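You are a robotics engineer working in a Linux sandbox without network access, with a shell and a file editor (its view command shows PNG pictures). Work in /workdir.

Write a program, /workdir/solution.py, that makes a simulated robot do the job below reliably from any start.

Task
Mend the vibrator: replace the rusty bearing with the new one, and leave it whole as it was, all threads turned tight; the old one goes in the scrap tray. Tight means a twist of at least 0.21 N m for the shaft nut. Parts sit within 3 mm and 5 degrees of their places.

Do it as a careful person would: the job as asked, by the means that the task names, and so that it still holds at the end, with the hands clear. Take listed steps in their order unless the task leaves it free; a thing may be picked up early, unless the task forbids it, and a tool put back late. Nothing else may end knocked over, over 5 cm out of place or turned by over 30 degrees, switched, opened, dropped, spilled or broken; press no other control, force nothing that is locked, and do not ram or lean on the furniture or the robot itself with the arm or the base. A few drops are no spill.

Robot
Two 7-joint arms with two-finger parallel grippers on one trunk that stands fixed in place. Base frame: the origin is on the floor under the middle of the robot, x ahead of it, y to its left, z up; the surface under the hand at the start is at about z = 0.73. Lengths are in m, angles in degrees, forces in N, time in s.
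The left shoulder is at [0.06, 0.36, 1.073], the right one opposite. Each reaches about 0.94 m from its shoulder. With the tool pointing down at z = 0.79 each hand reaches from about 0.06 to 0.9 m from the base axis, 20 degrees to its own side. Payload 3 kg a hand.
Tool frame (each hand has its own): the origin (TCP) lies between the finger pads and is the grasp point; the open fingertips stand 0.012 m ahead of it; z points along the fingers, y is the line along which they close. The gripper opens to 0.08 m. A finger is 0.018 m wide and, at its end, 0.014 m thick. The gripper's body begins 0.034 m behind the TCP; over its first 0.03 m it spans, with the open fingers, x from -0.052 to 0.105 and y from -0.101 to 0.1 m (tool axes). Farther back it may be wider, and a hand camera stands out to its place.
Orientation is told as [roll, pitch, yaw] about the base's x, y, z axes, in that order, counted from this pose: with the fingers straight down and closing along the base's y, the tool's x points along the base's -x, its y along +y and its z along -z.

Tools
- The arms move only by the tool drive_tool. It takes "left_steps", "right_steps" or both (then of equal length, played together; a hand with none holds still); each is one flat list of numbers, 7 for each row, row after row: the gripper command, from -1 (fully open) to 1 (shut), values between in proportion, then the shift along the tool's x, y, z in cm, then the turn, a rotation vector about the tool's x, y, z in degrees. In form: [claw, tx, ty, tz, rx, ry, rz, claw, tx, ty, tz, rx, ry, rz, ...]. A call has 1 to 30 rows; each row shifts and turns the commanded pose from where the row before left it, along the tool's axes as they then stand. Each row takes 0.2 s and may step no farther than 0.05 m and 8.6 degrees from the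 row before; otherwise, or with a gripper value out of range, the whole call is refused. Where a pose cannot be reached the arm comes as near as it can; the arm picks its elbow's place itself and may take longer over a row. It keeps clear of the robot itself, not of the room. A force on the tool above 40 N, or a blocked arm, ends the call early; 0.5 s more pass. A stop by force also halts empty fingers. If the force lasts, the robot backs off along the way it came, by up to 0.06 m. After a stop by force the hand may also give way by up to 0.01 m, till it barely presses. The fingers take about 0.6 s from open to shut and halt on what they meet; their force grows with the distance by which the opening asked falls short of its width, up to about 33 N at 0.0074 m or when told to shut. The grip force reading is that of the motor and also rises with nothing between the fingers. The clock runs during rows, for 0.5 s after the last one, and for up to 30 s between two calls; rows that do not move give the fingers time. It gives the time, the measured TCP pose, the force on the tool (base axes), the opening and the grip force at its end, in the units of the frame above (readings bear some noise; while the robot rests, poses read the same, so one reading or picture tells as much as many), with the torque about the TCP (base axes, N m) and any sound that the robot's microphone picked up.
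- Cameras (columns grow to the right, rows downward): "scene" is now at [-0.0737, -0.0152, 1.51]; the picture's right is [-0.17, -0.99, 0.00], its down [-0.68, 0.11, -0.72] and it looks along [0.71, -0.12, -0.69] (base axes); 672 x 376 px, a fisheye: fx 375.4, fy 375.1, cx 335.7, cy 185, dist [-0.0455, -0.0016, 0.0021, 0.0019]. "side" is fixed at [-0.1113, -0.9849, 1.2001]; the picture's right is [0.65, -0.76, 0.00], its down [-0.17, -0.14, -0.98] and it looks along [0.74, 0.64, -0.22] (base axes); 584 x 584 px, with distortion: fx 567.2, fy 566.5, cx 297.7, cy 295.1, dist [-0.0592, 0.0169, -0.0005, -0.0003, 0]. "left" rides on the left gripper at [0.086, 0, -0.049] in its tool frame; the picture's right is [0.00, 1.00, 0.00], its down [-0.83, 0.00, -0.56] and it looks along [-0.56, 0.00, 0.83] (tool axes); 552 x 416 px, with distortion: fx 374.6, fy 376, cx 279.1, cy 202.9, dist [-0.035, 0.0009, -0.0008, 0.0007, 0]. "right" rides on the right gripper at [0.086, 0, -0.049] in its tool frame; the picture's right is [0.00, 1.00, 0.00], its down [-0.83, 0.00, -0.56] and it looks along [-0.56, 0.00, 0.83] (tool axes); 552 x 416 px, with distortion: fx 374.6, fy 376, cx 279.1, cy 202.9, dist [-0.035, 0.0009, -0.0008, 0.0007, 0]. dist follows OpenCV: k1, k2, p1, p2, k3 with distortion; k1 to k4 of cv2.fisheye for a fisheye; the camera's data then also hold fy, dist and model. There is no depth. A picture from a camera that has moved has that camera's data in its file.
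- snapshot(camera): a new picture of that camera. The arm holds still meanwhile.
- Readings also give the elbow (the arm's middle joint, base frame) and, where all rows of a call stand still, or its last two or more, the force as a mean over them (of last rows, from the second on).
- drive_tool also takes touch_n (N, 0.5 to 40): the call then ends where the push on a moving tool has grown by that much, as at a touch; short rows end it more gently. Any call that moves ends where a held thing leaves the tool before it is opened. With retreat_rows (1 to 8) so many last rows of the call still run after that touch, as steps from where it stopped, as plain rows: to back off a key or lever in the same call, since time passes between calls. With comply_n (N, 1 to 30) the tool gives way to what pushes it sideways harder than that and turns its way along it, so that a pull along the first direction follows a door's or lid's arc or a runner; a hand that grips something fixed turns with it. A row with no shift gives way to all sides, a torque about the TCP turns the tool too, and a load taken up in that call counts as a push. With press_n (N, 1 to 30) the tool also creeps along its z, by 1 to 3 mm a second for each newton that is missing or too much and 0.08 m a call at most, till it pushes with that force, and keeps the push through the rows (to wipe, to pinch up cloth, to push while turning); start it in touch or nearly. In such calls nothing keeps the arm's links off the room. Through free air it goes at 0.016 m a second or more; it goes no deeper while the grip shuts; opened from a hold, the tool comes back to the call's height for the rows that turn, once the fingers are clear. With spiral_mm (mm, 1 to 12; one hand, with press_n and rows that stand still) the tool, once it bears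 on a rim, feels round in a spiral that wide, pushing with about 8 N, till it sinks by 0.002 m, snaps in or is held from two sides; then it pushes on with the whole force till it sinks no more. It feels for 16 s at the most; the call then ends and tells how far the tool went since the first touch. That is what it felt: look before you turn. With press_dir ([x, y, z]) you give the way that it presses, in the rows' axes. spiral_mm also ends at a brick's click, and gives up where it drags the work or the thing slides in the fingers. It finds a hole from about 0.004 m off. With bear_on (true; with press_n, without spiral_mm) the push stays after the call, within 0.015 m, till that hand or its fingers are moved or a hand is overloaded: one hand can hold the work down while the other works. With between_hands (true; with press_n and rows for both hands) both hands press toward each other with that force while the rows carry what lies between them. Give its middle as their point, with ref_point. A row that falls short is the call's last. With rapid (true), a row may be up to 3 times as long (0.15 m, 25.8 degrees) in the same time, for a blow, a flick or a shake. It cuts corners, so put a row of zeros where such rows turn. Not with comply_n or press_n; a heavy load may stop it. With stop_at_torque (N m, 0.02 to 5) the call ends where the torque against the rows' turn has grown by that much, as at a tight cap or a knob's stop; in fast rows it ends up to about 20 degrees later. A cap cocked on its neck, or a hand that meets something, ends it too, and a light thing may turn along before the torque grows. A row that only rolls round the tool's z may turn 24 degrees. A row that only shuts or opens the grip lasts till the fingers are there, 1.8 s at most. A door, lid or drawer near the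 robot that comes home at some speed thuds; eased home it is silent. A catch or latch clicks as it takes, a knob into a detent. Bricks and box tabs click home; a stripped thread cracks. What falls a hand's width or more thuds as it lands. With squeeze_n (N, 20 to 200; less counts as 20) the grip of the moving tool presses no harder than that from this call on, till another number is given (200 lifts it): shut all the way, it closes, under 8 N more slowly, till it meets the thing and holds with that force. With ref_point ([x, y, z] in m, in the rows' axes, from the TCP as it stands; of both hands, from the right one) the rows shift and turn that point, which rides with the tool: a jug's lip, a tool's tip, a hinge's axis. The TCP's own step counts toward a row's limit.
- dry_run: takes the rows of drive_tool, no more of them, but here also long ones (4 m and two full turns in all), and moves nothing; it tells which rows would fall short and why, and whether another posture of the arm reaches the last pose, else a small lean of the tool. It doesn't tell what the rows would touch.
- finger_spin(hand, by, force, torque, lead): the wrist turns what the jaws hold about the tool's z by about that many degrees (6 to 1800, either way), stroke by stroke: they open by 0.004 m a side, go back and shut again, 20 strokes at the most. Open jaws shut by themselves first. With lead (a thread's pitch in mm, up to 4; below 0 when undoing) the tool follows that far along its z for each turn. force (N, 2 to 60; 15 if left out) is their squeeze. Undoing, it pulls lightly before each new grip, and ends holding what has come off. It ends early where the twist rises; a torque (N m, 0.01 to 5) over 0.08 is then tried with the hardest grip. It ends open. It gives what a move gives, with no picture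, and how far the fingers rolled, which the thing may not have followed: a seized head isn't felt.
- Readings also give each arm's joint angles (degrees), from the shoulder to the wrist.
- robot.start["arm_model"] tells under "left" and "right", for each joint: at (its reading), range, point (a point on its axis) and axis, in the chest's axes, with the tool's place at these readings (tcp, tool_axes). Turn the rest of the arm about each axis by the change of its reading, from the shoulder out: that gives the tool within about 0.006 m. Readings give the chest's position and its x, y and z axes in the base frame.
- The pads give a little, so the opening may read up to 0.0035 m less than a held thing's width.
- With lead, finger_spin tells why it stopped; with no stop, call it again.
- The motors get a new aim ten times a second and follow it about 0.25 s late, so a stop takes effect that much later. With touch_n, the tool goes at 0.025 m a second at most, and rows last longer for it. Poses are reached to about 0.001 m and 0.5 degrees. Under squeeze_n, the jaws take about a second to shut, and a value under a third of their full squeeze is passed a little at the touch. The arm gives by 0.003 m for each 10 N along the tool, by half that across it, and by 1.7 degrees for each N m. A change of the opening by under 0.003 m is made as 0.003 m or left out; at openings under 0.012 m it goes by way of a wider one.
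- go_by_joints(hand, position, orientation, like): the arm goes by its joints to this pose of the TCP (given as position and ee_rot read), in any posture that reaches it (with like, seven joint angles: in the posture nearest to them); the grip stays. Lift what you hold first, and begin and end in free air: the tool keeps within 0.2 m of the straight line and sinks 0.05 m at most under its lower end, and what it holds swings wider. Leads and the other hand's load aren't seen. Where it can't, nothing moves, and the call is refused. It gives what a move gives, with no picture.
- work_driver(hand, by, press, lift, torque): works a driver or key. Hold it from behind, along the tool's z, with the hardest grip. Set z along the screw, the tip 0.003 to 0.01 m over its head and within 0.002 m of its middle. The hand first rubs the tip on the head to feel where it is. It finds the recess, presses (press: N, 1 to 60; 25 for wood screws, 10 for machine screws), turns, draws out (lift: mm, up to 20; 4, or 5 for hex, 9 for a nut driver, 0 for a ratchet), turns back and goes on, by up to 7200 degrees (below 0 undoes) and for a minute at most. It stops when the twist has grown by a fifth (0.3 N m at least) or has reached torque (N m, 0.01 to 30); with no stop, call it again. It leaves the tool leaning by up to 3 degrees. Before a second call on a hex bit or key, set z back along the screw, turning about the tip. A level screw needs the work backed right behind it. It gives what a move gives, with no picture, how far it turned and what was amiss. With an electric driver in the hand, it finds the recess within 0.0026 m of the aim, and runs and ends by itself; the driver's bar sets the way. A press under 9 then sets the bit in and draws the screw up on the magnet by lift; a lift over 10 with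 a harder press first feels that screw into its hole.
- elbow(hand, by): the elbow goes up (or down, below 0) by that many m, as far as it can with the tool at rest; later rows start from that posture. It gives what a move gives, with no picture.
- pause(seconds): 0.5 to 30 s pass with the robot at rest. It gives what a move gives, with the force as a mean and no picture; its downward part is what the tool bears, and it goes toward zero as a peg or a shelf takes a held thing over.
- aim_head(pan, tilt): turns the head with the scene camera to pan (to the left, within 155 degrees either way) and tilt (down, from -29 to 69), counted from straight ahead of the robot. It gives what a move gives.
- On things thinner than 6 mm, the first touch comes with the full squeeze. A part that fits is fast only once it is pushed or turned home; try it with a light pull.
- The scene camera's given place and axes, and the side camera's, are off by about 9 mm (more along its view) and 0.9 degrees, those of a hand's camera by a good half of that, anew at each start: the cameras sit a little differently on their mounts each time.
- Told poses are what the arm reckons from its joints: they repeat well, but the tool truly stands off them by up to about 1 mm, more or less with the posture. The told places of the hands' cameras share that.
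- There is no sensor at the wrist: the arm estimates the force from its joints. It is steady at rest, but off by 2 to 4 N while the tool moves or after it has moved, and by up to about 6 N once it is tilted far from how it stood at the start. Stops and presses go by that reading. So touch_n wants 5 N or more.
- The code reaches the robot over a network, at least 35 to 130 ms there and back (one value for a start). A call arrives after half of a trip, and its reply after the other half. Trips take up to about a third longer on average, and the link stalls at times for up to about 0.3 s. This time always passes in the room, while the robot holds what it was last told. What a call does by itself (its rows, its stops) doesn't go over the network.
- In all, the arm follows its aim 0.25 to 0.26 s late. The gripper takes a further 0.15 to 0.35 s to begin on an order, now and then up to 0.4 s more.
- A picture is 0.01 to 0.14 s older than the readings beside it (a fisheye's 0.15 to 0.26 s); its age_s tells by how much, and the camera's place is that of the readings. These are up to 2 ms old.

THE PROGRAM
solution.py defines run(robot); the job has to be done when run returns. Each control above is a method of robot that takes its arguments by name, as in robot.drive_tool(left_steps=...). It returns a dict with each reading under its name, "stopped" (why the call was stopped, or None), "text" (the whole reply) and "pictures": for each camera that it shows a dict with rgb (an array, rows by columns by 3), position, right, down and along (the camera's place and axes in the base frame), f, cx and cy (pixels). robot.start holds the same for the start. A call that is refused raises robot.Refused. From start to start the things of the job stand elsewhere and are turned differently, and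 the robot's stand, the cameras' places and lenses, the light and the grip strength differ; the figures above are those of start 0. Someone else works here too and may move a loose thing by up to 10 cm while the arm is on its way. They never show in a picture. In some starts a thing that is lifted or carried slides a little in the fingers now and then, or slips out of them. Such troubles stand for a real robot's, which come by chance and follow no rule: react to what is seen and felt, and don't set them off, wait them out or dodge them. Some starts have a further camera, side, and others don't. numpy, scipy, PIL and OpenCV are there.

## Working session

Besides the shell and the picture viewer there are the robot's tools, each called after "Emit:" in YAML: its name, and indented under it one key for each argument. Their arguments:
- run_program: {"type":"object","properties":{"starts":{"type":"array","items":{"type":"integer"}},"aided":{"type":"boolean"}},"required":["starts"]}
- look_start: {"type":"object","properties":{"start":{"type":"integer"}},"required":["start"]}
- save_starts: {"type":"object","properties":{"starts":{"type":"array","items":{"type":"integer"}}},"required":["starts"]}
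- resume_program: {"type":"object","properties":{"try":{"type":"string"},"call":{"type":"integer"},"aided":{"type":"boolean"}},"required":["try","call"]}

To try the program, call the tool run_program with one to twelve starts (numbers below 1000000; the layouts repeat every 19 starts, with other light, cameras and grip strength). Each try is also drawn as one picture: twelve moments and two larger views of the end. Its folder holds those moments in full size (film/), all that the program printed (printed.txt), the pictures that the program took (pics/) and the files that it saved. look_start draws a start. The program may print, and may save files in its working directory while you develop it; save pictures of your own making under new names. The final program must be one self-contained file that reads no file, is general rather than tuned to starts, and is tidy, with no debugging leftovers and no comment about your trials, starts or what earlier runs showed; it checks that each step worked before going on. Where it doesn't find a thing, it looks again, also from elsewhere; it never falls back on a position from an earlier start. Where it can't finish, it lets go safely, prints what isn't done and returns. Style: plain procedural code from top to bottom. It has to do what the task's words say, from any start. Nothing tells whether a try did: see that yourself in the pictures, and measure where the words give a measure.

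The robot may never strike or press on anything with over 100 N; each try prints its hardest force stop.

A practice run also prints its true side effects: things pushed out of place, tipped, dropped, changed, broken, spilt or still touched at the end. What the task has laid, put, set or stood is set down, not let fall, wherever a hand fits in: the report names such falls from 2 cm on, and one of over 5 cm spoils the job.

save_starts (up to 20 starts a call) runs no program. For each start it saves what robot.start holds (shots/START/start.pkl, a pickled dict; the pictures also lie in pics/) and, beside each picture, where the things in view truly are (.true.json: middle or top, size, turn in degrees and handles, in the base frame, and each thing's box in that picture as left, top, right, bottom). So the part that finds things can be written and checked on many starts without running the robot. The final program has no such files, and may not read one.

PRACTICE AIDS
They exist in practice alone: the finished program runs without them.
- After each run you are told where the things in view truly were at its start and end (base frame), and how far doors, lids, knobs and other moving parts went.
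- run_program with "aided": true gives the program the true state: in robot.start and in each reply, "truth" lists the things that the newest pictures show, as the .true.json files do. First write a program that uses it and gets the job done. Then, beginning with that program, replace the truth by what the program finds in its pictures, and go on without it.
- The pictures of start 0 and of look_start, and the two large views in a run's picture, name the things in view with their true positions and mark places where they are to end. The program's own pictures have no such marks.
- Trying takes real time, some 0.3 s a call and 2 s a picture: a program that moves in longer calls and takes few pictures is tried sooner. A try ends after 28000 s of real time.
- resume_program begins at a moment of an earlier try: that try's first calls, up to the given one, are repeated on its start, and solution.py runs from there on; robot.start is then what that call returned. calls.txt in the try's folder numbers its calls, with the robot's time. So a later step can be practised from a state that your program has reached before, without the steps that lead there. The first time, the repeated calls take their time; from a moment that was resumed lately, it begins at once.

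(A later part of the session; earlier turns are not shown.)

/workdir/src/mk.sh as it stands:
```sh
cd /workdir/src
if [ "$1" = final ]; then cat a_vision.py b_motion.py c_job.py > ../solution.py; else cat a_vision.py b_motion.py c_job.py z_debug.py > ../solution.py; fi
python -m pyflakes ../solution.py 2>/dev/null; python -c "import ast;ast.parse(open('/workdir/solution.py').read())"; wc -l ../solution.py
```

```bash
cd /workdir && cat src/z_debug.py dev/drop.py dev/dm.py dev/sm.py dev/ed.py dev/lg.py dev/vt.py
```

```text
# ---- development only
import pickle, traceback, time as _time
np.set_printoptions(precision=4, suppress=True, linewidth=200)
_print = print; _OUT = open('trace.txt', 'w')
def print(*a, **k): _print(*a, file=_OUT, flush=True)
_LOG = []; _N = [0]; _T = {}
_call, _believe, _check_hold, _fit_mount, _run = call, believe, check_hold, fit_mount, run
def _fmt(pose): return f"{(pose[0] * 1000).round(1).tolist()} yaw {yaw_of(pose[1]):.1f} tilt {tilt_of(pose[1]):.1f}"
def _dump():
    pickle.dump(_LOG, open('log.pkl', 'wb'))
def call(control, **arguments):
    import sys
    r = _call(control, **arguments); _N[0] += 1
    fr = sys._getframe(1); names = []
    while fr and len(names) < 4:
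        n = fr.f_code.co_name
        if n not in ('drive', 'inner', 'call'): names.append(n)
        fr = fr.f_back
    head = f"#{_N[0]} [{S['now']['time_s']:.0f}] {'<'.join(names)}"
    if control == 'drive_tool':
        h = 'left' if 'left_steps' in arguments else 'right'
        opt = {k: v for k, v in arguments.items() if 'steps' not in k}
        ex = [l for l in r['text'].split('\n') if not l.startswith(('time_s', 'left_', 'right_', 'chest', 'head pan', 'stop')) and 'joints allow' not in l]
        st = (r['stopped'] or '').replace('the commanded pose', '')[:150]
        if 'changed by as much' in st: st = 'TOUCH ' + st[11:17]
        print(head, h[0], f"n={len(arguments[h + '_steps']) // 7}", opt or '', 'p', r[h + '_position'], 'e', r[h + '_ee_rot'], 'F', r[h + '_wrist_force'], 'Mz', r[h + '_moment'][2], 'o', r[h + '_opening'], 'g', r[h + '_gripper_force'], st, *ex)
    elif control == 'snapshot':
        c = arguments['camera']; print(head, 'PIC', c)
        _LOG.append(dict(n=_N[0], camera=c, now={k: v for k, v in S['now'].items() if k not in ('pictures', 'arm_model')}, picture={k: v for k, v in r['pictures'][c].items() if k != 'rgb'}, mount=dict(S['mount']), white=dict(S['white']), at=dict(S['at']), held=dict(S['held']), stack=list(S['stack']), axis=S.get('axis'), who=names, finds=[]))
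        for t in r.get('truth') or []:
            if t['name'] == 'leaflet': continue
            cc = t.get('centre', t.get('top')); key = (t['name'], tuple(cc), t['yaw'], t.get('tilt'))
            if key not in _T: _T[key] = 1; print('        T', t['name'], cc, t['yaw'], t.get('tilt'))
    else: print(head, control, arguments if control != 'dry_run' else '', r['text'][-300:] if control in ('dry_run', 'finger_spin') else '')
    return r
def believe(name, fits, least):
    out = _believe(name, fits, least); fits = sorted(fits, key=lambda r: -r[1]); far = []
    for p, q in fits:
        if all(np.linalg.norm(p[0] - o[0]) > 0.008 or tilt_of(p[1].T @ o[1]) > 20 for o, _ in far): far.append((p, q))
    print('      find', name, ' | '.join(f'{_fmt(p)} q {q:.2f}' for p, q in far[:2 if len(fits) > 6 else 1]), [round(q, 2) for _, q in far[1:5]], 'NONE' if out is None else '' if np.allclose(out[0], fits[0][0][0]) else 'TAKEN ' + _fmt(out))
    if _LOG: _LOG[-1]['finds'].append((name, fits, out))
    return out
def check_hold(hand, name):
    before = S['held'][name][1]; ok = _check_hold(hand, name); out = S['held'][name][1]; d = compose(inverse(before), out)
    print('      held', name, _fmt(compose(tool(hand), out)), '' if ok else 'UNCLEAR', 'change', _fmt(d)); return ok
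def fit_mount(hand, views, centre):
    told = S['mount'][hand]; out = _fit_mount(hand, views, centre); d = compose(inverse(told), S['mount'][hand])
    print('      mount', hand, f'{out * 1000:.2f}', (d[0] * 1000).round(1), Rotation.from_matrix(d[1]).as_rotvec(degrees=True).round(2)); return out
def _trace(name):
    f = globals()[name]
    def inner(*a, **k):
        print('==', name, [x for x in a if isinstance(x, (str, int, float, np.floating))])
        return f(*a, **k)
    inner.__name__ = name
    globals()[name] = inner
for _n in ('take_off', 'put_on', 'scrap', 'restage', 'locate', 'pick_up', 'set_down', 'make_safe', 'search', 'drag_clear'): _trace(_n)
def run(robot):
    try: _run(robot)
    except Exception: print(traceback.format_exc()[-700:])
    finally:
        _dump(); pickle.dump({k: v for k, v in S.items() if k not in ('robot', 'now')}, open('state.pkl', 'wb'))
        print('END', S['now']['time_s'], 'calls', _N[0], 'pics', len(_LOG), 'cpu', round(_time.process_time()))
def _resume(robot, run):
    S.update(pickle.load(open(f'/workdir/runs/{run}/state.pkl', 'rb'))); S['robot'] = robot; S['now'] = dict(robot.start); S['aim'] = {h: tool(h) for h in SIDE}
    S['claw'] = {h: 1 if S['now'][h + '_gripper_force'] > 10 else claw_for(S['now'][h + '_opening']) for h in SIDE}

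import random, sys as _sys
_follow, _persist = follow, persist
_D = {'left': 0, 'p': 0.55, 'only': None, 'high': 0.5}
def follow(hand, poses, **options):
    caller = _sys._getframe(1).f_code.co_name
    if caller == 'travel' and S['held'] and len(poses) > 8 and _D['left'] > 0 and random.random() < _D['p'] and (not _D['only'] or list(S['held'])[0] in _D['only']):
        _D['left'] -= 1
        rows = rows_along(hand, poses)[:-1]
        ks = list(range(1, len(rows) - 1)); hi = [k for k in ks if poses[k + 1][0][2] > min(p[0][2] for p in poses) + 0.05]
        k = random.choice(hi if hi and random.random() < _D['high'] else ks)
        name = list(S['held'])[0]
        rows = rows[:k] + [[claw_for(open_width(name))] + r[1:] for r in rows[k:k + 3]]
        drive(hand, rows); jaws(hand, 0)
        p = compose(poses[min(k + 1, len(poses) - 1)], S['held'][name][1])[0]
        print('DROP', name, f"r={np.linalg.norm((p - S['axis'])[:2]):.3f} h={p[2] - TABLE:.3f}", p.round(3))
        raise RuntimeError('induced')
    return _follow(hand, poses, **options)
def persist(step, name):
    _D['left'] = 2
    out = _persist(step, name); print('DONE', step.__name__, name); return out
_run0 = _run
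def _run(robot):
    random.seed(int(abs(robot.start['right_position'][0]) * 1e4) + 1)
    _run0(robot)
import sys,glob,re
TN={'cover':'cover','nut':'nut','weight':'moon','spacer':'spacer','old bearing':'rusty','new bearing':'new bearing'}
for pat in sys.argv[1:]:
  for d in sorted(glob.glob(f'/workdir/runs/{pat}*'),key=lambda s:(s.split('_')[0],int(s.split('start')[1].split('_')[0]))):
    try: T=open(d+'/trace.txt').read().split('\n')
    except: continue
    print('##',d.split('/')[-1]); last=''; cur=None
    def flush():
        global cur
        if cur: print('  ',cur['n'],cur['d'],'| T',cur.get('t'),'| F',cur.get('f'),f"s{cur['s']} r{cur['r']}"); cur=None
    for l in T:
        if l.startswith('#'): last=l
        if l.startswith('DROP') or 'Trouble' in l and 'left the tool' in l:
            flush(); key=[v for k,v in TN.items() if k in l[:34]][0]; cur=dict(d=l[5:].split('[')[0] if l[0]=='D' else 'SLIP '+l[17:30],key=key,s=0,r=0,n=last.split()[0])
        elif cur and l.strip().startswith('T ') and cur['key'] in l and 't' not in cur and 'f' not in cur: cur['t']=l[l.index('['):]
        elif cur and l.startswith('== search'): cur['s']+=1
        elif cur and l.startswith('== pick_up'): cur['r']+=1
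        elif cur and l.startswith('== drag'): cur['d']+=' DRAG'
        elif cur and l.strip().startswith('find') and 'f' not in cur and 'NONE' not in l:
            qs=re.findall(r'q (\d\.\d+)',l); cur['f']=(l.split('TAKEN')[1]+' TAKEN' if 'TAKEN' in l else l[l.index('['):].split(' q')[0])+' q'+'/'.join(qs)
        elif re.match(r'Trouble|Giving|The hands|Traceback|\w+Error',l) and 'induced' not in l: flush(); print('     !',l[:130],'@',last.split()[0])
        elif l.startswith('DONE'): flush()
        elif re.match(r'END|The vib',l): flush(); print('  ',l)
import sys,glob,re
for pat in sys.argv[1:]:
  for d in sorted(glob.glob(f'/workdir/runs/{pat}*'),key=lambda s:(s.split('_')[0],int(s.split('start')[1].split('_')[0]))):
    try: T=open(d+'/trace.txt').read().split('\n')
    except: continue
    print('##',d.split('/')[-1])
    last=''
    for l in T:
        if l.startswith('#'): last=l
        if re.match(r'Trouble|Giving|The hands|Traceback|\w+Error',l): print('  ',l[:160],'@',last[:70])
        elif re.match(r'TIGHT|WEIGHT|COVER|END|The vib|DROP',l): print('  ',re.sub(r'(\d\.\d{3})\d+',r'\1',l.replace('np.float64',''))[:160])
def rd(f): return open('/workdir/src/'+f).read()
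def wr(f,s): open('/workdir/src/'+f,'w').write(s)
def between(s,a_,b_,new):
    i=s.index(a_); j=s.index(b_,i); return s[:i]+new+s[j:]
def rep(s,a,b):
    assert s.count(a)==1,(s.count(a),a); return s.replace(a,b)
exec(open('/workdir/dev/vt.py').read())
import glob,os
def logs(run):
    d=f'/workdir/runs/{run}'
    L=pickle.load(open(d+'/log.pkl','rb'))
    P=sorted(p for p in glob.glob(d+'/pics/*.png') if not os.path.basename(p).startswith('000_'))
    P=sorted(P,key=lambda p:int(os.path.basename(p).split('_')[0]))
    assert len(P)>=len(L),(len(P),len(L))
    P=P[-len(L):] if len(P)>len(L) else P
    for e,p in zip(L,P):
        assert e['camera'] in p,(e['camera'],p)
        e['file']=p
    return {e['n']:e for e in L}
def view_of(e):
    S['mount']=dict(e['mount']); S['white'].update(e['white']); S['at']=dict(e['at']); S['stack']=list(e['stack']); S['axis']=e['axis']; S['held']=dict(e['held'])
    return make_view(dict(e['picture'],rgb=np.array(Image.open(e['file']).convert('RGB'))),e['camera'],e['now'])
SEAT={'cover': 0.080, 'nut': 0.143, 'upper weight': 0.131, 'lower weight': 0.119, 'spacer': 0.107,'old bearing': 0.087, 'new bearing': 0.087}
def others_of(name):
    if name not in S['stack'] or name=='cover': return []
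    return [(o,S['at'][o]) for o in S['stack'] if SEAT[o]>SEAT[name] and o in S['at']]+[('shaft',(np.r_[S['axis'][:2],.817],np.eye(3)))]
import sys,pickle,time,numpy as np,cv2
from PIL import Image
np.set_printoptions(precision=4, suppress=True, linewidth=170)
exec(open('/workdir/src/a_vision.py').read())
S['mount']={}
S['white']={c:np.float32([140,140,136]) for c in ('left','right','scene')}
def load(f):
    d=pickle.load(open(f,'rb')); c=list(d['pictures'])[0]; v=make_view(d['pictures'][c],c,d); v['reply']=d; return v
def draw(v,items,sc=2,crop=None):
    im=cv2.resize(v['rgb'],None,fx=sc,fy=sc,interpolation=cv2.INTER_CUBIC).copy()
    cs,_=cv2.findContours(cv2.resize((v['free']<.5).astype(np.uint8),None,fx=sc,fy=sc),cv2.RETR_LIST,cv2.CHAIN_APPROX_NONE); cv2.drawContours(im,cs,-1,(255,0,255),1)
    for name,pose in items:
        P=edges_of(name,pose,v['eye'])[0]; P=P[~hidden(P,v['eye'],name,pose)]
        for u in project(v,P): cv2.circle(im,tuple(int(k) for k in np.round(((u+.5)*sc-.5)*16)),12,(0,255,0),-1,cv2.LINE_AA,4)
    return im
def sheet(ims,cols,out='/tmp/m.png'):
    h=max(i.shape[0] for i in ims); w=max(i.shape[1] for i in ims)
    W=np.zeros((h*((len(ims)+cols-1)//cols),w*cols,3),np.uint8)
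    for i,im in enumerate(ims): W[h*(i//cols):h*(i//cols)+im.shape[0],w*(i%cols):w*(i%cols)+im.shape[1]]=im
    Image.fromarray(W).save(out)
def zoom(v,name,pose,px=480):
    u=project(v,pose[0]+PARTS[name]['points']@pose[1].T); lo=np.clip(u.min(0),0,[552,416]); hi=np.clip(u.max(0),0,[552,416]); c=(lo+hi)/2; sc=px/((hi-lo).max()+16)
    M=np.array([[sc,0,px/2-c[0]*sc],[0,sc,px/2-c[1]*sc]]); im=cv2.warpAffine(v['rgb'],M,(px,px),flags=cv2.INTER_CUBIC)
    fm=cv2.warpAffine((v['free']<.5).astype(np.uint8),M,(px,px)); cs,_=cv2.findContours(fm,cv2.RETR_LIST,cv2.CHAIN_APPROX_NONE); cv2.drawContours(im,cs,-1,(255,0,255),1)
    P=edges_of(name,pose,v['eye'])[0]; P=P[~hidden(P,v['eye'],name,pose)]
    for q in project(v,P): cv2.circle(im,tuple(int(k) for k in np.round((M[:,:2]@q+M[:,2])*16)),14,(0,255,0),-1,cv2.LINE_AA,4)
    return im
```

```bash
cd /workdir && python dev/dm.py 023_start3 023_start12 023_start18 023_start16 | cut -c1-220; tail -60 runs/023_start3/trace.txt | cut -c1-200 | head -5; grep -n "DROP" runs/023_start3/trace.txt
```

```text
## 023_start3
   #80 nut r=0.020 h=0.171  | T None | F None s15 r0
     ! Giving up: the nut is not to be found. Not done: take off the nut, take off the upper weight, take off the lower weight, take off  @ #192
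   END 428.6 calls 194 pics 62 cpu 49
## 023_start12
   #33 cover r=0.077 h=0.170  | T [0.649, -0.207, 0.784] 74.0 150 | F None s15 r0
     ! Giving up: the cover is not to be found. Not done: take off the cover, take off the nut, take off the upper weight, take off the l @ #144
   END 274.4 calls 146 pics 60 cpu 24
## 023_start18
   #27 cover r=0.019 h=0.171  | T [0.652, -0.049, 0.869] -122.0 11 | F  [677.4, -45.7, 813.6] yaw -0.5 tilt 0.0 TAKEN q0.68/0.21 s3 r1
     ! Trouble with the cover: the cover is no longer where it was. @ #48
     ! Trouble with the cover: the cover is no longer where it was. @ #56
     ! Trouble with the cover: the cover is no longer where it was. @ #64
     ! Trouble with the cover: the cover is no longer where it was. @ #72
     ! Trouble with the cover: the cover is no longer where it was. @ #80
     ! Trouble with the cover: the cover is no longer where it was. @ #88
     ! Trouble with the cover: the cover is no longer where it was. @ #96
     ! Giving up: the cover gives too much trouble. Not done: take off the cover, take off the nut, take off the upper weight, take off t @ #96
   END 178.5 calls 98 pics 43 cpu 38
## 023_start16
   #31 cover r=0.096 h=0.153  | T [0.398, -0.636, 0.781] -31.0 90 | F [427.4, -587.3, 781.5] yaw -117.0 tilt 89.7 q0.79/0.22 s12 r1
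     ! Trouble with the cover: the left arm fell short. @ #123
   #201 nut r=0.131 h=0.082  | T [0.551, -0.06, 0.738] -173.0 0 | F [551.2, -60.4, 729.7] yaw -51.7 tilt 0.7 q0.77/0.49 s1 r1
   #237 upper weight r=0.035 h=0.171  | T [0.669, -0.1, 0.855] -91.0 0 | F [501.6, -103.3, 729.3] yaw -136.9 tilt 0.8 q0.82/0.37 s1 r1
   #270 lower weight r=0.017 h=0.171  | T [0.455, -0.189, 0.736] 168.0 180 | F [457.3, -178.4, 729.7] yaw -102.3 tilt 0.7 q0.79/0.38 s4 r1
   #304 lower weight r=0.215 h=0.018  | T [0.47, -0.19, 0.736] 157.0 180 | F [474.7, -179.4, 729.6] yaw -112.8 tilt 0.4 q0.80/0.74 s1 r1
   #367 old bearing r=0.194 h=0.038  | T [0.626, 0.087, 0.74] -69.0 0 | F [626.7, 86.8, 730.1] yaw 111.0 tilt 0.2 q0.76/0.64 s1 r1
   #385 old bearing r=0.235 h=0.040  | T [0.777, 0.114, 0.744] -50.0 0 | F [777.2, 114.1, 734.2] yaw 130.1 tilt 0.1 q0.64/0.42 s1 r1
   #416 new bearing r=0.262 h=0.018  | T [0.436, -0.005, 0.74] -51.0 0 | F [436.1, -5.1, 729.9] yaw 129.4 tilt 0.4 q0.79/0.63 s1 r2
   #444 new bearing r=0.019 h=0.171  | T [0.371, -0.109, 0.747] 25.0 158 | F [371.2, -105.4, 755.8] yaw 165.4 tilt 157.9 q0.77/0.31 s8 r1
     ! Trouble with the new bearing: the fingers missed the new bearing. @ #509
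     ! Trouble with the new bearing: the right arm fell short. @ #513
     ! Trouble with the new bearing: the fingers missed the new bearing. @ #577
     ! Trouble with the new bearing: the right arm fell short. @ #581
     ! Trouble with the new bearing: the fingers missed the new bearing. @ #645
     ! Trouble with the new bearing: the right arm fell short. @ #649
     ! Giving up: the new bearing gives too much trouble. Not done: put on the new bearing, put on the spacer, put on the lower weight, p @ #649
   END 1364.2 calls 651 pics 195 cpu 167
#151 [303] follow<follow<travel<search l n=9  p [0.2626, -0.2021, 0.9449] e [0.1, 0.1, 20.1] F [0.0, -0.8, -0.7] Mz -0.01 o 0.08 g 0.0 
#152 [303] look<search<<genexpr><locate PIC left
      find nut  [] NONE
== search ['nut', 0.17]
#153 [310] follow<follow<travel<search l n=27  p [0.6115, 0.3933, 0.9457] e [-0.2, 0.1, -117.8] F [-0.8, -0.6, 0.0] Mz 0.03 o 0.08 g 0.1 
106:DROP nut r=0.020 h=0.171 [ 0.661 -0.044  0.901]
```

```bash
cd /workdir && sed -n 96,135p runs/023_start3/trace.txt | cut -c1-220; ls runs/023_start3 runs/023_start3/film; cat runs/023_start3/printed.txt | tail -20
```

```text
#72 [144] unscrew<lift_off<take_off<persist r n=14  p [0.68, -0.0499, 0.8956] e [0.0, 0.0, -149.9] F [-0.1, 1.8, 2.1] Mz -0.05 o 0.0273 g 45.2 
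#73 [148] grip_nut<unscrew<lift_off<take_off r n=14  p [0.6801, -0.0499, 0.8952] e [0.1, 0.0, -60.0] F [-0.7, 0.1, 1.3] Mz -0.09 o 0.0402 g 0.0 
#74 [150] jaws<grip_nut<unscrew<lift_off r n=2  p [0.6803, -0.0498, 0.8951] e [0.1, 0.0, -60.0] F [0.4, 0.5, 1.8] Mz -0.09 o 0.0273 g 45.3 
#75 [153] unscrew<lift_off<take_off<persist r n=14  p [0.68, -0.0496, 0.8961] e [0.1, 0.1, -149.9] F [1.8, -0.2, 2.3] Mz -0.13 o 0.0273 g 44.8 
#76 [154] jaws<close_on<unscrew<lift_off r n=2  p [0.68, -0.0496, 0.8961] e [0.1, 0.1, -149.9] F [1.8, -0.2, 2.4] Mz -0.13 o 0.0273 g 45.2 
#77 [156] follow<follow<move<feel r n=6 {'touch_n': 7} p [0.6794, -0.0498, 0.9033] e [0.1, 0.1, -150.0] F [1.6, -0.1, -2.1] Mz -0.23 o 0.0273 g 44.9 
#78 [157] follow<follow<move<feel r n=4 {'touch_n': 12} p [0.6791, -0.0495, 0.9144] e [0.0, 0.1, -150.0] F [1.3, 0.6, -2.2] Mz -0.26 o 0.0273 g 44.4 
== set_down ['nut']
#79 [159] follow<travel<set_down<take_off r n=4  p [0.6243, -0.0323, 0.8997] e [0.3, 0.2, -150.0] F [2.8, -1.4, 2.5] Mz -0.15 o 0.0523 g 0.6 
#80 [161] jaws<follow<travel<set_down r n=2  p [0.6243, -0.0324, 0.8984] e [0.0, 0.1, -150.0] F [2.0, -0.2, -0.4] Mz -0.08 o 0.0 g 34.9 
DROP nut r=0.020 h=0.171 [ 0.661 -0.044  0.901]
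Trouble with the nut: induced.
== make_safe []
#81 [162] jaws<let_go<make_safe<persist r n=2  p [0.6243, -0.0325, 0.8984] e [0.0, 0.1, -150.0] F [1.9, -0.2, -0.4] Mz -0.09 o 0.0523 g 0.1  heard: thud
#82 [166] follow<follow<move<feel r n=13 {'touch_n': 20} p [0.6248, -0.0324, 0.9574] e [0.0, 0.1, -150.0] F [1.0, 1.5, -2.8] Mz -0.15 o 0.0523 g 0.1 
== locate ['nut']
== search ['nut', 0.06]
#83 [172] follow<follow<travel<search r n=30  p [0.6332, -0.0349, 1.0145] e [0.3, -0.2, -10.4] F [-1.0, 0.5, -0.4] Mz -0.01 o 0.0523 g 0.1 
#84 [174] follow<follow<travel<search r n=3  p [0.6332, -0.0347, 1.0154] e [0.3, -0.1, -18.0] F [-0.3, -0.5, -0.6] Mz -0.1 o 0.0523 g 0.1 
#85 [174] look<search<<genexpr><locate PIC right
        T half-moon weight [0.669, -0.05, 0.855] -90.0 2
        T half-moon weight [0.669, -0.05, 0.867] -90.0 2
#86 [176] follow<follow<travel<search r n=9  p [0.6361, -0.0719, 1.0147] e [0.2, -0.2, 26.9] F [-1.1, 1.8, -0.7] Mz -0.15 o 0.0523 g 0.0 
#87 [176] look<search<<genexpr><locate PIC right
#88 [179] follow<follow<travel<search r n=9  p [0.6645, -0.0959, 1.015] e [-0.1, -0.1, 72.0] F [1.0, 0.8, -2.7] Mz -0.08 o 0.0523 g 0.0 
#89 [179] look<search<<genexpr><locate PIC right
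      find nut  [] NONE
== search ['nut', 0.17]
#90 [183] follow<follow<travel<search r n=15  p [0.5348, -0.006, 0.946] e [0.1, 0.0, -16.8] F [0.2, -0.7, -0.4] Mz -0.1 o 0.0523 g 0.0 
#91 [183] look<search<<genexpr><locate PIC right
#92 [186] follow<follow<travel<search r n=9  p [0.5416, -0.077, 0.9462] e [0.2, -0.2, 28.1] F [-0.3, 1.5, 0.1] Mz -0.13 o 0.0523 g 0.0 
#93 [186] look<search<<genexpr><locate PIC right
#94 [188] follow<follow<travel<search r n=9  p [0.5958, -0.1226, 0.9461] e [0.1, -0.1, 73.2] F [0.9, 1.3, -1.1] Mz -0.01 o 0.0523 g 0.0 
#95 [188] look<search<<genexpr><locate PIC right
      find nut  [] NONE
== search ['nut', 0.06]
#96 [193] follow<follow<travel<search r n=15  p [0.6335, -0.0347, 0.9747] e [0.2, 0.0, -18.0] F [0.3, -0.2, -0.1] Mz -0.24 o 0.0523 g 0.0 
#97 [193] look<search<<genexpr><locate PIC right
#98 [196] follow<follow<travel<search r n=9  p [0.6361, -0.0718, 0.9755] e [0.2, -0.1, 26.9] F [-0.1, 0.3, -2.6] Mz -0.15 o 0.0523 g 0.1 
#99 [196] look<search<<genexpr><locate PIC right
runs/023_start3:
calls.txt
film
film.png
log.pkl
pics
printed.txt
solution.py
state.pkl
trace.txt

runs/023_start3/film:
00_0s.png
01_23s.png
02_39s.png
03_63s.png
04_89s.png
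05_117s.png
06_144s.png
07_183s.png
08_231s.png
09_293s.png
10_361s.png
11_429s.png
```

View /workdir/runs/023_start3/film.png

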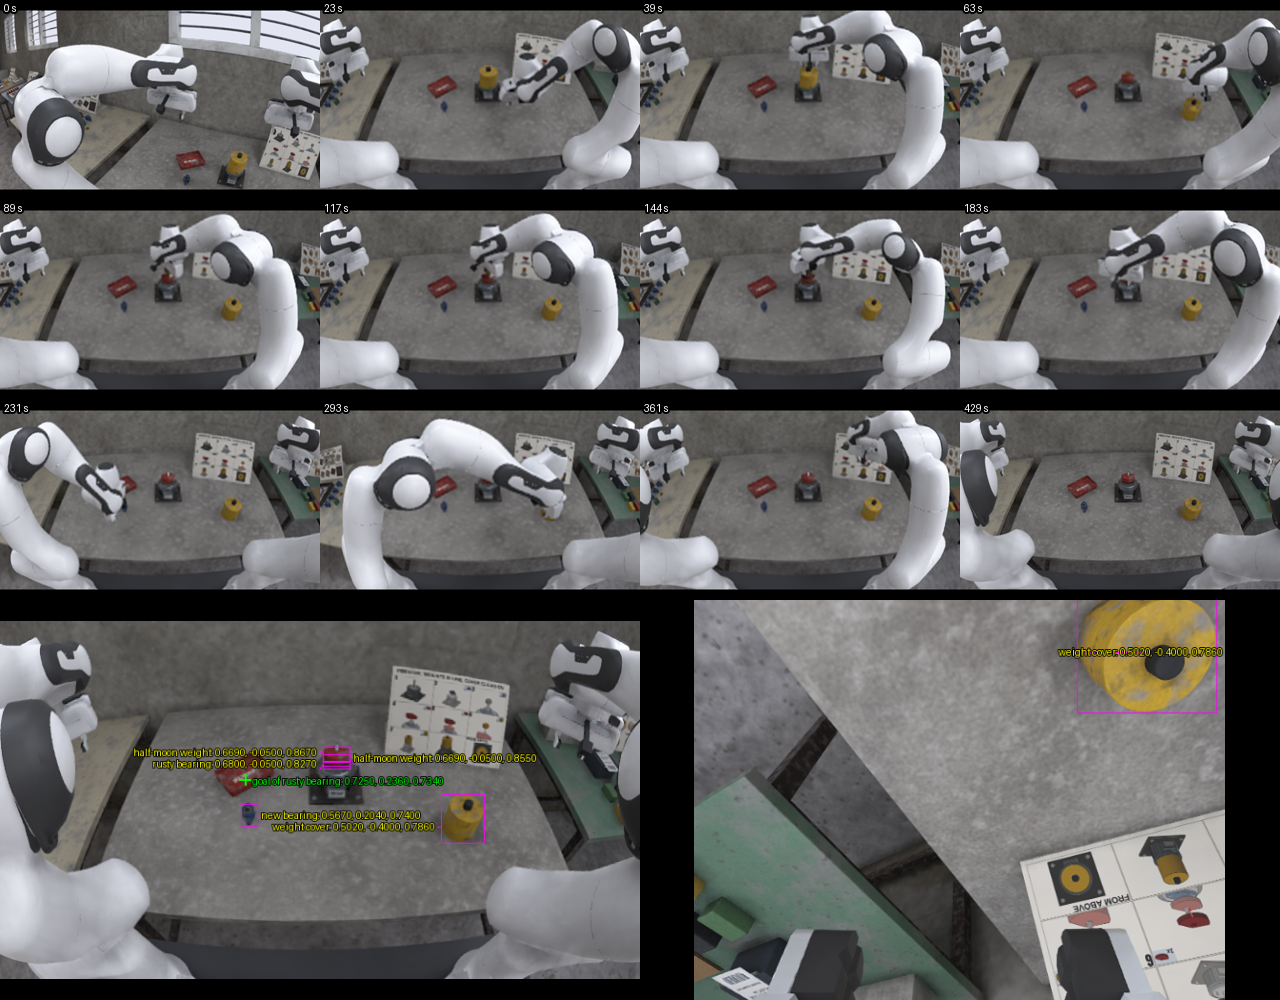

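```bash
cd /workdir && sh src/mk.sh
```

```text
1550 ../solution.py
```

Emit:
run_program:
  starts: [126,127,128,129,130,131,132,119,120,124,125,116]
  aided: true

```text
start 126: the program ran to its end; ended at 826 s after 365 calls; force stops 9, the hardest at 40 N; side effects: none; picture: runs/024_start126/film.png
truly, at the start (base frame, m): new bearing middle [0.619, 0.14, 0.74], turned -24.0 degrees; weight cover middle [0.73, 0.0, 0.867], turned -90.0 degrees; scrap tray top [0.903, 0.248, 0.734], turned -109.0 degrees
truly, at the end (base frame, m): new bearing middle [0.73, 0.0, 0.827], turned -90.0 degrees; half-moon weight middle [0.719, -0.001, 0.855], turned -86.0 degrees; half-moon weight middle [0.718, -0.001, 0.867], turned -86.0 degrees; shaft nut middle [0.479, -0.159, 0.738], turned -81.0 degrees; weight cover middle [0.49, -0.303, 0.786], turned -89.0 degrees; rusty bearing middle [0.886, 0.246, 0.744], turned -90.0 degrees; scrap tray top [0.903, 0.248, 0.734], turned -109.0 degrees

start 127: the program ran to its end; ended at 663 s after 339 calls; force stops 0; side effects: none; picture: runs/024_start127/film.png
truly, at the start (base frame, m): new bearing middle [0.526, -0.157, 0.74], turned 171.0 degrees; weight cover middle [0.68, -0.1, 0.867], turned -90.0 degrees; scrap tray top [0.756, 0.135, 0.734], turned 8.0 degrees
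truly, at the end (base frame, m): new bearing middle [0.68, -0.1, 0.827], turned 90.0 degrees; weight cover middle [0.68, -0.1, 0.867], turned -90.0 degrees; rusty bearing middle [0.763, 0.14, 0.744], turned -38.0 degrees; scrap tray top [0.756, 0.135, 0.734], turned 8.0 degrees

start 128: the program ran to its end; ended at 854 s after 433 calls; force stops 0; side effects: none; picture: runs/024_start128/film.png
truly, at the start (base frame, m): new bearing middle [0.626, 0.087, 0.74], turned -18.0 degrees; weight cover middle [0.73, -0.15, 0.867], turned -90.0 degrees; scrap tray top [0.78, 0.067, 0.734], turned -89.0 degrees; scrap tray middle [0.78, 0.067, 0.745], turned -89.0 degrees
truly, at the end (base frame, m): new bearing middle [0.73, -0.15, 0.827], turned -90.0 degrees; weight cover middle [0.73, -0.15, 0.867], turned -89.0 degrees; rusty bearing middle [0.775, 0.052, 0.744], turned -62.0 degrees; scrap tray top [0.78, 0.067, 0.734], turned -89.0 degrees

start 129: the program ran to its end; ended at 665 s after 345 calls; force stops 0; side effects: none; picture: runs/024_start129/film.png
truly, at the start (base frame, m): new bearing middle [0.602, -0.069, 0.74], turned 98.0 degrees; weight cover middle [0.68, -0.2, 0.867], turned -90.0 degrees; scrap tray top [0.772, 0.102, 0.734], turned -66.0 degrees
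truly, at the end (base frame, m): new bearing middle [0.681, -0.199, 0.827], turned 90.0 degrees; weight cover middle [0.68, -0.2, 0.867], turned -93.0 degrees; rusty bearing middle [0.761, 0.114, 0.744], turned -35.0 degrees; scrap tray top [0.772, 0.102, 0.734], turned -66.0 degrees

start 130: the program ran to its end; ended at 662 s after 360 calls; force stops 0; side effects: none; picture: runs/024_start130/film.png
truly, at the start (base frame, m): new bearing middle [0.463, 0.017, 0.74], turned -23.0 degrees; weight cover middle [0.68, -0.1, 0.867], turned -90.0 degrees; scrap tray top [0.801, 0.123, 0.734], turned 85.0 degrees
truly, at the end (base frame, m): new bearing middle [0.681, -0.1, 0.827], turned -90.0 degrees; weight cover middle [0.68, -0.1, 0.867], turned -90.0 degrees; rusty bearing middle [0.796, 0.117, 0.744], turned -52.0 degrees; scrap tray top [0.801, 0.123, 0.734], turned 85.0 degrees

start 131: the program ran to its end; ended at 915 s after 427 calls; force stops 2, the hardest at 40 N; side effects: none; picture: runs/024_start131/film.png
truly, at the start (base frame, m): new bearing middle [0.549, 0.228, 0.74], turned 84.0 degrees; weight cover middle [0.68, 0.1, 0.867], turned -90.0 degrees; scrap tray top [0.94, 0.226, 0.734], turned -87.0 degrees
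truly, at the end (base frame, m): new bearing middle [0.68, 0.101, 0.827], turned 90.0 degrees; weight cover middle [0.68, 0.1, 0.867], turned -89.0 degrees; rusty bearing middle [0.914, 0.231, 0.744], turned -66.0 degrees; scrap tray top [0.94, 0.226, 0.734], turned -87.0 degrees

start 132: the program ran to its end; ended at 645 s after 338 calls; force stops 0; side effects: none; picture: runs/024_start132/film.png
truly, at the start (base frame, m): new bearing middle [0.55, 0.001, 0.74], turned 73.0 degrees; weight cover middle [0.68, -0.05, 0.867], turned -90.0 degrees; scrap tray top [0.753, 0.133, 0.734], turned -23.0 degrees; scrap tray middle [0.753, 0.133, 0.745], turned -23.0 degrees
truly, at the end (base frame, m): new bearing middle [0.68, -0.049, 0.827], turned 90.0 degrees; weight cover middle [0.68, -0.05, 0.867], turned -89.0 degrees; rusty bearing middle [0.76, 0.135, 0.744], turned -78.0 degrees; scrap tray top [0.753, 0.133, 0.734], turned -23.0 degrees

start 119: the program ran to its end; ended at 786 s after 382 calls; force stops 0; side effects: none; picture: runs/024_start119/film.png
truly, at the start (base frame, m): new bearing middle [0.58, -0.026, 0.74], turned 153.0 degrees; weight cover middle [0.68, -0.2, 0.867], turned -90.0 degrees; scrap tray top [0.765, 0.101, 0.734], turned -102.0 degrees
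truly, at the end (base frame, m): new bearing middle [0.68, -0.199, 0.827], turned 90.0 degrees; weight cover middle [0.68, -0.2, 0.867], turned -85.0 degrees; rusty bearing middle [0.762, 0.108, 0.744], turned -144.0 degrees; scrap tray top [0.765, 0.101, 0.734], turned -102.0 degrees

start 120: the program ran to its end; ended at 733 s after 353 calls; force stops 0; side effects: none; picture: runs/024_start120/film.png
truly, at the start (base frame, m): new bearing middle [0.553, 0.088, 0.74], turned -109.0 degrees; weight cover middle [0.68, -0.1, 0.867], turned -90.0 degrees; scrap tray top [0.917, 0.103, 0.734], turned -51.0 degrees
truly, at the end (base frame, m): new bearing middle [0.68, -0.099, 0.827], turned -90.0 degrees; weight cover middle [0.68, -0.1, 0.867], turned -89.0 degrees; rusty bearing middle [0.906, 0.13, 0.744], turned -69.0 degrees; scrap tray top [0.917, 0.103, 0.734], turned -51.0 degrees

start 124: the program ran to its end; ended at 767 s after 387 calls; force stops 0; side effects: none; picture: runs/024_start124/film.png
truly, at the start (base frame, m): new bearing middle [0.689, 0.102, 0.74], turned 103.0 degrees; weight cover middle [0.68, -0.05, 0.867], turned -90.0 degrees; scrap tray top [0.835, 0.18, 0.734], turned -73.0 degrees; leaflet middle [0.881, -0.205, 0.863], turned -93.0 degrees
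truly, at the end (base frame, m): new bearing middle [0.68, -0.049, 0.827], turned 89.0 degrees; weight cover middle [0.68, -0.05, 0.867], turned -90.0 degrees; rusty bearing middle [0.824, 0.195, 0.744], turned -43.0 degrees; scrap tray top [0.835, 0.18, 0.734], turned -73.0 degrees

start 125: the program ran to its end; ended at 660 s after 347 calls; force stops 0; side effects: none; picture: runs/024_start125/film.png
truly, at the start (base frame, m): new bearing middle [0.611, 0.043, 0.74], turned 107.0 degrees; weight cover middle [0.68, -0.15, 0.867], turned -90.0 degrees; scrap tray top [0.822, 0.12, 0.734], turned -110.0 degrees
truly, at the end (base frame, m): new bearing middle [0.681, -0.149, 0.827], turned 90.0 degrees; weight cover middle [0.68, -0.15, 0.867], turned -89.0 degrees; rusty bearing middle [0.816, 0.117, 0.744], turned -70.0 degrees; scrap tray top [0.822, 0.12, 0.734], turned -110.0 degrees

start 116: the program ran to its end; ended at 680 s after 340 calls; force stops 0; side effects: none; picture: runs/024_start116/film.png
truly, at the start (base frame, m): new bearing middle [0.627, 0.072, 0.74], turned 32.0 degrees; weight cover middle [0.78, -0.1, 0.867], turned -90.0 degrees; scrap tray top [0.827, 0.173, 0.734], turned -60.0 degrees
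truly, at the end (base frame, m): new bearing middle [0.78, -0.099, 0.827], turned 90.0 degrees; weight cover middle [0.78, -0.1, 0.867], turned -90.0 degrees; rusty bearing middle [0.824, 0.191, 0.744], turned -109.0 degrees; scrap tray top [0.827, 0.173, 0.734], turned -60.0 degrees
```

```bash
cd /workdir; python dev/sm.py 024 | cut -c1-200; python dev/dm.py 024 | grep -v '^##\|END\|The vib\|!' | cut -c1-200
```

```text
## 024_start116
   TIGHT 8 -0.06 0.4 [0.27, 0.34, 0.41]
   WEIGHT -2.585 0.089 [-92.0, -92.0]
   COVER ['snap'] -0.000
   The vibrator is mended.
   END 680.4 calls 340 pics 59 cpu 16
## 024_start119
   Trouble with the upper weight: stopped in row 9 (right hand): the held thing left the tool. @ #91 [186] follow<move<feel<<genexpr> r n=9 {'touch_n': 12} p [0.669, -
   Trouble with the spacer: stopped in row 16 (right hand): the held thing left the tool. @ #225 [448] follow<travel<thread_on<put_on r n=30  p [0.5248, 0.0151, 0
   TIGHT 8 -0.11 0.403 [0.26, 0.3, 0.32]
   WEIGHT -2.450 -0.007 [-92.0, -92.0]
   COVER ['snap'] -0.001
   The vibrator is mended.
   END 786.1 calls 382 pics 67 cpu 72
## 024_start120
   Trouble with the spacer: the fingers missed the spacer. @ #210 [416] jaws<close_on<pick_up<put_on r n=2  p [0.4603, -0.0595, 0.7
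   TIGHT 8 -0.05 0.426 [0.26, 0.39, 0.48]
   WEIGHT 0.892 0.037 [-89.0, -89.0]
   COVER ['snap'] -0.000
   The vibrator is mended.
   END 733.0 calls 353 pics 67 cpu 67
## 024_start124
   TIGHT 0 -0.34 0.433 [0.08, 0.1, 0.1]
   WEIGHT 2.842 -0.076 [-87.0, -87.0]
   Trouble with the nut: the nut is not in its place. @ #259 [488] look<put_on<persist<run PIC right
   TIGHT 8 0.1 0.436 [0.4, 0.52, 0.69]
   WEIGHT -3.392 -0.076 [-93.0, -93.0]
   COVER ['snap'] -0.000
   The vibrator is mended.
   END 767.2 calls 387 pics 66 cpu 27
## 024_start125
   TIGHT 8 -0.07 0.383 [0.37, 0.15, 0.42]
   WEIGHT -0.197 0.225 [-90.0, -90.0]
   COVER ['snap'] -0.001
   The vibrator is mended.
   END 659.8 calls 347 pics 56 cpu 15
## 024_start126
   Trouble with the upper weight: stopped in row 1 (right hand): the force on the tool passed its limit at 40 N (the readings are from after the stop). @ #92 [183] jaws<let_go<lower_onto<set_down r n=
   Trouble with the old bearing: stopped in row 10 (right hand): the held thing left the tool. @ #150 [298] follow<move<feel<lower_onto r n=19 {'touch_n': 7} p [0.5006
   Trouble with the spacer: stopped in row 19 (right hand): the held thing left the tool. @ #232 [467] follow<travel<thread_on<put_on r n=24  p [0.655, -0.0253, 0
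   Trouble with the nut: stopped in row 3 (right hand): the force on the tool passed its limit at 40 N (the readings are from after the stop). @ #290 [600] follow<move<settle<pick_up r n=3  p [0.4783,
   Trouble with the nut: stopped in row 3 (right hand): the force on the tool passed its limit at 40 N (the readings are from after the stop). @ #300 [630] follow<move<settle<pick_up r n=3  p [0.4783,
   Trouble with the nut: stopped in row 3 (right hand): the force on the tool passed its limit at 40 N (the readings are from after the stop). @ #310 [660] follow<move<settle<pick_up r n=3  p [0.4811,
   Trouble with the nut: stopped in row 3 (right hand): the force on the tool passed its limit at 40 N (the readings are from after the stop). @ #320 [692] follow<move<settle<pick_up r n=3  p [0.4796,
   Trouble with the nut: stopped in row 3 (right hand): the force on the tool passed its limit at 40 N (the readings are from after the stop). @ #332 [728] follow<move<settle<pick_up r n=3  p [0.4772,
   Trouble with the nut: stopped in row 3 (right hand): the force on the tool passed its limit at 40 N (the readings are from after the stop). @ #342 [758] follow<move<settle<pick_up r n=3  p [0.4791,
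   Trouble with the nut: stopped in row 3 (right hand): the force on the tool passed its limit at 40 N (the readings are from after the stop). @ #352 [787] follow<move<settle<pick_up r n=3  p [0.4792,
   Trouble with the nut: stopped in row 3 (right hand): the force on the tool passed its limit at 40 N (the readings are from after the stop). @ #362 [817] follow<move<settle<pick_up r n=3  p [0.4799,
   Giving up: the nut gives too much trouble. Not done: put on the nut, put on the cover @ #362 [817] follow<move<settle<pick_up r n=3  p [0.4799, -0.1577, 0.782
   END 826.1 calls 365 pics 96 cpu 171
## 024_start127
   Trouble with the new bearing: stopped in row 13 (right hand): the held thing left the tool. @ #179 [340] follow<travel<set_down<restage r n=13  p [0.3811, -0.1004, 
   TIGHT 8 0.03 0.436 [0.49, 0.36, 0.55]
   WEIGHT -0.762 0.100 [-91.0, -91.0]
   COVER ['snap'] -0.000
   The vibrator is mended.
   END 663.3 calls 339 pics 60 cpu 23
## 024_start128
   Trouble with the nut: it is not clear how the nut lies in the fingers. @ #248 [461] look<check_hold<check_hold<thread_on PIC right
   Trouble with the nut: it is not clear how the nut lies in the fingers. @ #267 [506] look<check_hold<check_hold<thread_on PIC right
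   Trouble with the nut: it is not clear how the nut lies in the fingers. @ #286 [549] look<check_hold<check_hold<thread_on PIC right
   Trouble with the nut: it is not clear how the nut lies in the fingers. @ #305 [593] look<check_hold<check_hold<thread_on PIC right
   TIGHT 8 0.04 0.326 [0.45, 0.38, 0.27]
   WEIGHT 3.892 -0.070 [-96.0, -86.0]
   COVER ['snap'] -0.000
   The vibrator is mended.
   END 853.8 calls 433 pics 88 cpu 61
## 024_start129
   Trouble with the cover: stopped in row 19 (right hand): the held thing left the tool. @ #29 [53] follow<travel<set_down<take_off r n=23  p [0.5259, -0.5046, 0
   TIGHT 8 0.03 0.419 [0.58, 0.35, 0.42]
   WEIGHT -2.661 0.150 [-93.0, -92.0]
   COVER ['snap'] -0.000
   The vibrator is mended.
   END 664.6 calls 345 pics 60 cpu 21
## 024_start130
   TIGHT 8 -0.01 0.456 [0.57, 0.34, 0.43]
   WEIGHT -0.144 -0.010 [-90.0, -90.0]
   COVER ['snap'] -0.000
   The vibrator is mended.
   END 661.7 calls 360 pics 59 cpu 16
## 024_start131
   Trouble with the nut: stopped in row 8 (left hand): the force on the tool passed its limit at 40 N (the readings are from after the stop). @ #82 [173] follow<move<feel<lower_onto l n=12 {'touch_n':
   Trouble with the nut: stopped in row 9 (left hand): the force on the tool passed its limit at 40 N (the readings are from after the stop). @ #85 [177] follow<move<feel<lower_onto l n=12 {'touch_n':
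   Trouble with the nut: the nut is no longer where it was. @ #100 [208] look<pick_up<restage<take_off PIC left
   Trouble with the old bearing: the left arm fell short. @ #189 [387] follow<travel<scrap<persist l n=7  p [0.804, 0.2386, 0.7934
   Trouble with the old bearing: the left arm fell short. @ #212 [450] follow<travel<scrap<persist l n=7  p [0.8041, 0.2378, 0.792
   Trouble with the old bearing: the left arm fell short. @ #234 [514] follow<travel<scrap<persist l n=7  p [0.8089, 0.2392, 0.795
   TIGHT 8 0.06 0.309 [0.42, 0.31, 0.38]
   WEIGHT -1.398 0.258 [-92.0, -92.0]
   COVER ['snap'] -0.000
   The vibrator is mended.
   END 915.4 calls 427 pics 84 cpu 61
## 024_start132
   TIGHT 8 -0.23 0.386 [0.24, 0.04, 0.19]
   WEIGHT -1.538 -0.132 [-91.0, -91.0]
   COVER ['snap'] -0.000
   The vibrator is mended.
   END 644.5 calls 338 pics 60 cpu 16
   #91 SLIP upper weight: | T [0.669, -0.199, 0.855] -91.0 1 | F [680.4, -198.7, 860.3] yaw -178.9 tilt 1.5 q0.67/0.35 s1 r4
   #225 SLIP spacer: stopp | T [0.493, -0.009, 0.736] -95.0 0 | F [492.2, -7.9, 729.3] yaw 159.5 tilt 0.1 q0.79/0.51 s1 r5
   #150 SLIP old bearing:  | T [0.512, 0.076, 0.74] -91.0 0 | F [511.2, 75.2, 730.1] yaw 88.6 tilt 0.6 q0.79/0.63 s1 r5
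   #232 SLIP spacer: stopp | T [0.629, -0.034, 0.736] -78.0 0 | F [629.0, -34.7, 729.5] yaw -44.1 tilt 0.6 q0.81/0.54 s1 r4
   #179 SLIP new bearing:  | T [0.411, -0.112, 0.74] 107.0 0 | F [410.6, -111.8, 730.2] yaw 106.7 tilt 0.1 q0.79/0.66 s1 r6
   #29 SLIP cover: stoppe | T [0.552, -0.462, 0.786] -92.0 0 | F [552.0, -462.3, 729.5] yaw 0.3 tilt 0.2 q0.77/0.25 s1 r8
```

```bash
cd /workdir && f=runs/024_start126/trace.txt; grep -n "T weight cover\|find cover" $f | cut -c1-170; awk '/^#8[6-9] /,/^#9[6] /' $f | cut -c1-230; awk '/^#28[7-9] /,/^#294 /' $f | cut -c1-230
```

```text
7:        T weight cover [0.73, 0.0, 0.867] -90.0 0
24:      find cover [729.5, -0.4, 809.9] yaw 0.3 tilt 0.0 q 0.86 [0.23, 0.22, 0.19, 0.19] 
30:      find cover [729.6, -0.0, 810.2] yaw -1.0 tilt 0.0 q 0.74 [] 
41:        T weight cover [0.541, -0.36, 0.805] -90.0 0
47:        T weight cover [0.541, -0.36, 0.786] -90.0 0
48:      find cover [540.7, -359.9, 729.9] yaw -2.2 tilt 0.0 q 0.82 [0.19, 0.18, 0.11] 
304:        T weight cover [0.49, -0.302, 0.786] -90.0 0
500:        T weight cover [0.49, -0.302, 0.786] -89.0 0
521:        T weight cover [0.49, -0.303, 0.786] -89.0 0
#86 [170] follow<move<settle<lift_off r n=2  p [0.7186, -0.0008, 0.8751] e [-0.1, 0.0, 95.4] F [0.1, 1.5, -0.5] Mz -0.07 o 0.0762 g 0.0 
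#87 [172] jaws<close_on<lift_off<take_off r n=2  p [0.7185, -0.0009, 0.8751] e [-0.1, 0.0, 95.4] F [0.1, 1.6, -0.9] Mz -0.09 o 0.0525 g 37.3 
#88 [175] follow<move<feel<<genexpr> r n=9 {'touch_n': 12} p [0.7184, -0.0006, 0.9133] e [-0.1, 0.0, 95.3] F [1.8, -0.4, -3.1] Mz -0.21 o 0.0525 g 36.4 
== set_down ['upper weight']
#89 [180] follow<travel<set_down<take_off r n=21  p [0.3696, -0.1003, 0.7622] e [0.1, 0.2, 90.2] F [1.8, -0.1, -3.4] Mz -0.08 o 0.0525 g 36.6 
#90 [180] look<check_hold<check_hold<set_down PIC right
        T half-moon weight [0.37, -0.101, 0.75] -95.0 2
      held upper weight [381.1, -101.8, 743.7] yaw 174.8 tilt 1.8  change [-0.3, 1.8, -4.0] yaw -5.2 tilt 1.7
#91 [183] follow<move<feel<lower_onto r n=10 {'touch_n': 7} p [0.3699, -0.1009, 0.7484] e [0.0, 0.0, 90.1] F [-0.1, -1.0, -3.9] Mz 0.0 o 0.0525 g 36.8 TOUCH row 7 
#92 [183] jaws<let_go<lower_onto<set_down r n=2  p [0.3703, -0.1007, 0.7483] e [0.0, 0.0, 90.1] F [-0.4, 0.7, 0.9] Mz -0.05 o 0.0762 g 0.1 stopped in row 1 (right hand): the force on the tool passed its limit at 40 N (the readings
Trouble with the upper weight: stopped in row 1 (right hand): the force on the tool passed its limit at 40 N (the readings are from after the stop).
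== make_safe []
#93 [187] follow<move<feel<make_safe r n=14 {'touch_n': 20} p [0.3698, -0.1012, 0.8074] e [0.0, 0.0, 90.1] F [0.4, 0.3, -2.0] Mz -0.1 o 0.0762 g 0.2 
== locate ['upper weight']
== search ['upper weight', 0.17]
#94 [191] follow<travel<search<<genexpr> r n=19  p [0.2987, -0.058, 0.9458] e [0.0, 0.1, -28.7] F [0.7, -1.2, -0.3] Mz -0.07 o 0.0762 g 0.2 
#95 [191] look<search<<genexpr><locate PIC right
        T half-moon weight [0.37, -0.102, 0.736] -96.0 0
#96 [196] follow<travel<search<<genexpr> r n=20  p [0.4069, -0.1915, 0.9463] e [-0.1, -0.1, 106.3] F [2.1, 1.0, -0.4] Mz -0.04 o 0.0762 g 0.0 
#287 [594] look<put_on<persist<run PIC right
        T half-moon weight [0.718, -0.001, 0.867] -86.0 0
      find upper weight [729.7, 0.3, 860.0] yaw -177.0 tilt 0.0 q 0.63 [0.17, 0.12] 
== put_on ['nut']
== pick_up ['nut', 'right', 0, 0]
#288 [599] follow<travel<pick_up<put_on r n=17  p [0.478, -0.1595, 0.8042] e [0.0, 0.1, -0.1] F [-0.4, 0.5, -1.7] Mz 0.01 o 0.0522 g 0.2 
#289 [599] look<pick_up<put_on<persist PIC right
      find nut [478.7, -158.9, 729.8] yaw 8.8 tilt 0.0 q 0.82 [0.18] 
#290 [600] follow<move<settle<pick_up r n=3  p [0.4783, -0.1582, 0.7841] e [-0.6, 0.0, 5.6] F [-1.3, 0.4, -0.2] Mz -0.09 o 0.0522 g 0.0 stopped in row 3 (right hand): the force on the tool passed its limit at 40 N (the readings ar
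Trouble with the nut: stopped in row 3 (right hand): the force on the tool passed its limit at 40 N (the readings are from after the stop).
== make_safe []
#291 [604] follow<move<feel<make_safe r n=14 {'touch_n': 20} p [0.4781, -0.1581, 0.8436] e [-0.5, 0.0, 5.6] F [1.8, -0.8, -1.1] Mz -0.19 o 0.0522 g 0.0 
== locate ['nut']
== search ['nut', 0.17]
#292 [606] follow<travel<search<<genexpr> r n=7  p [0.3873, -0.1389, 0.9462] e [0.1, 0.0, -12.6] F [1.8, -2.0, -1.0] Mz -0.05 o 0.0522 g 0.0 
#293 [606] look<search<<genexpr><locate PIC right
#294 [609] follow<travel<search<<genexpr> r n=15  p [0.4581, -0.2502, 0.9466] e [-0.1, 0.0, 77.3] F [1.4, -1.0, -0.9] Mz -0.24 o 0.0522 g 0.1 
```

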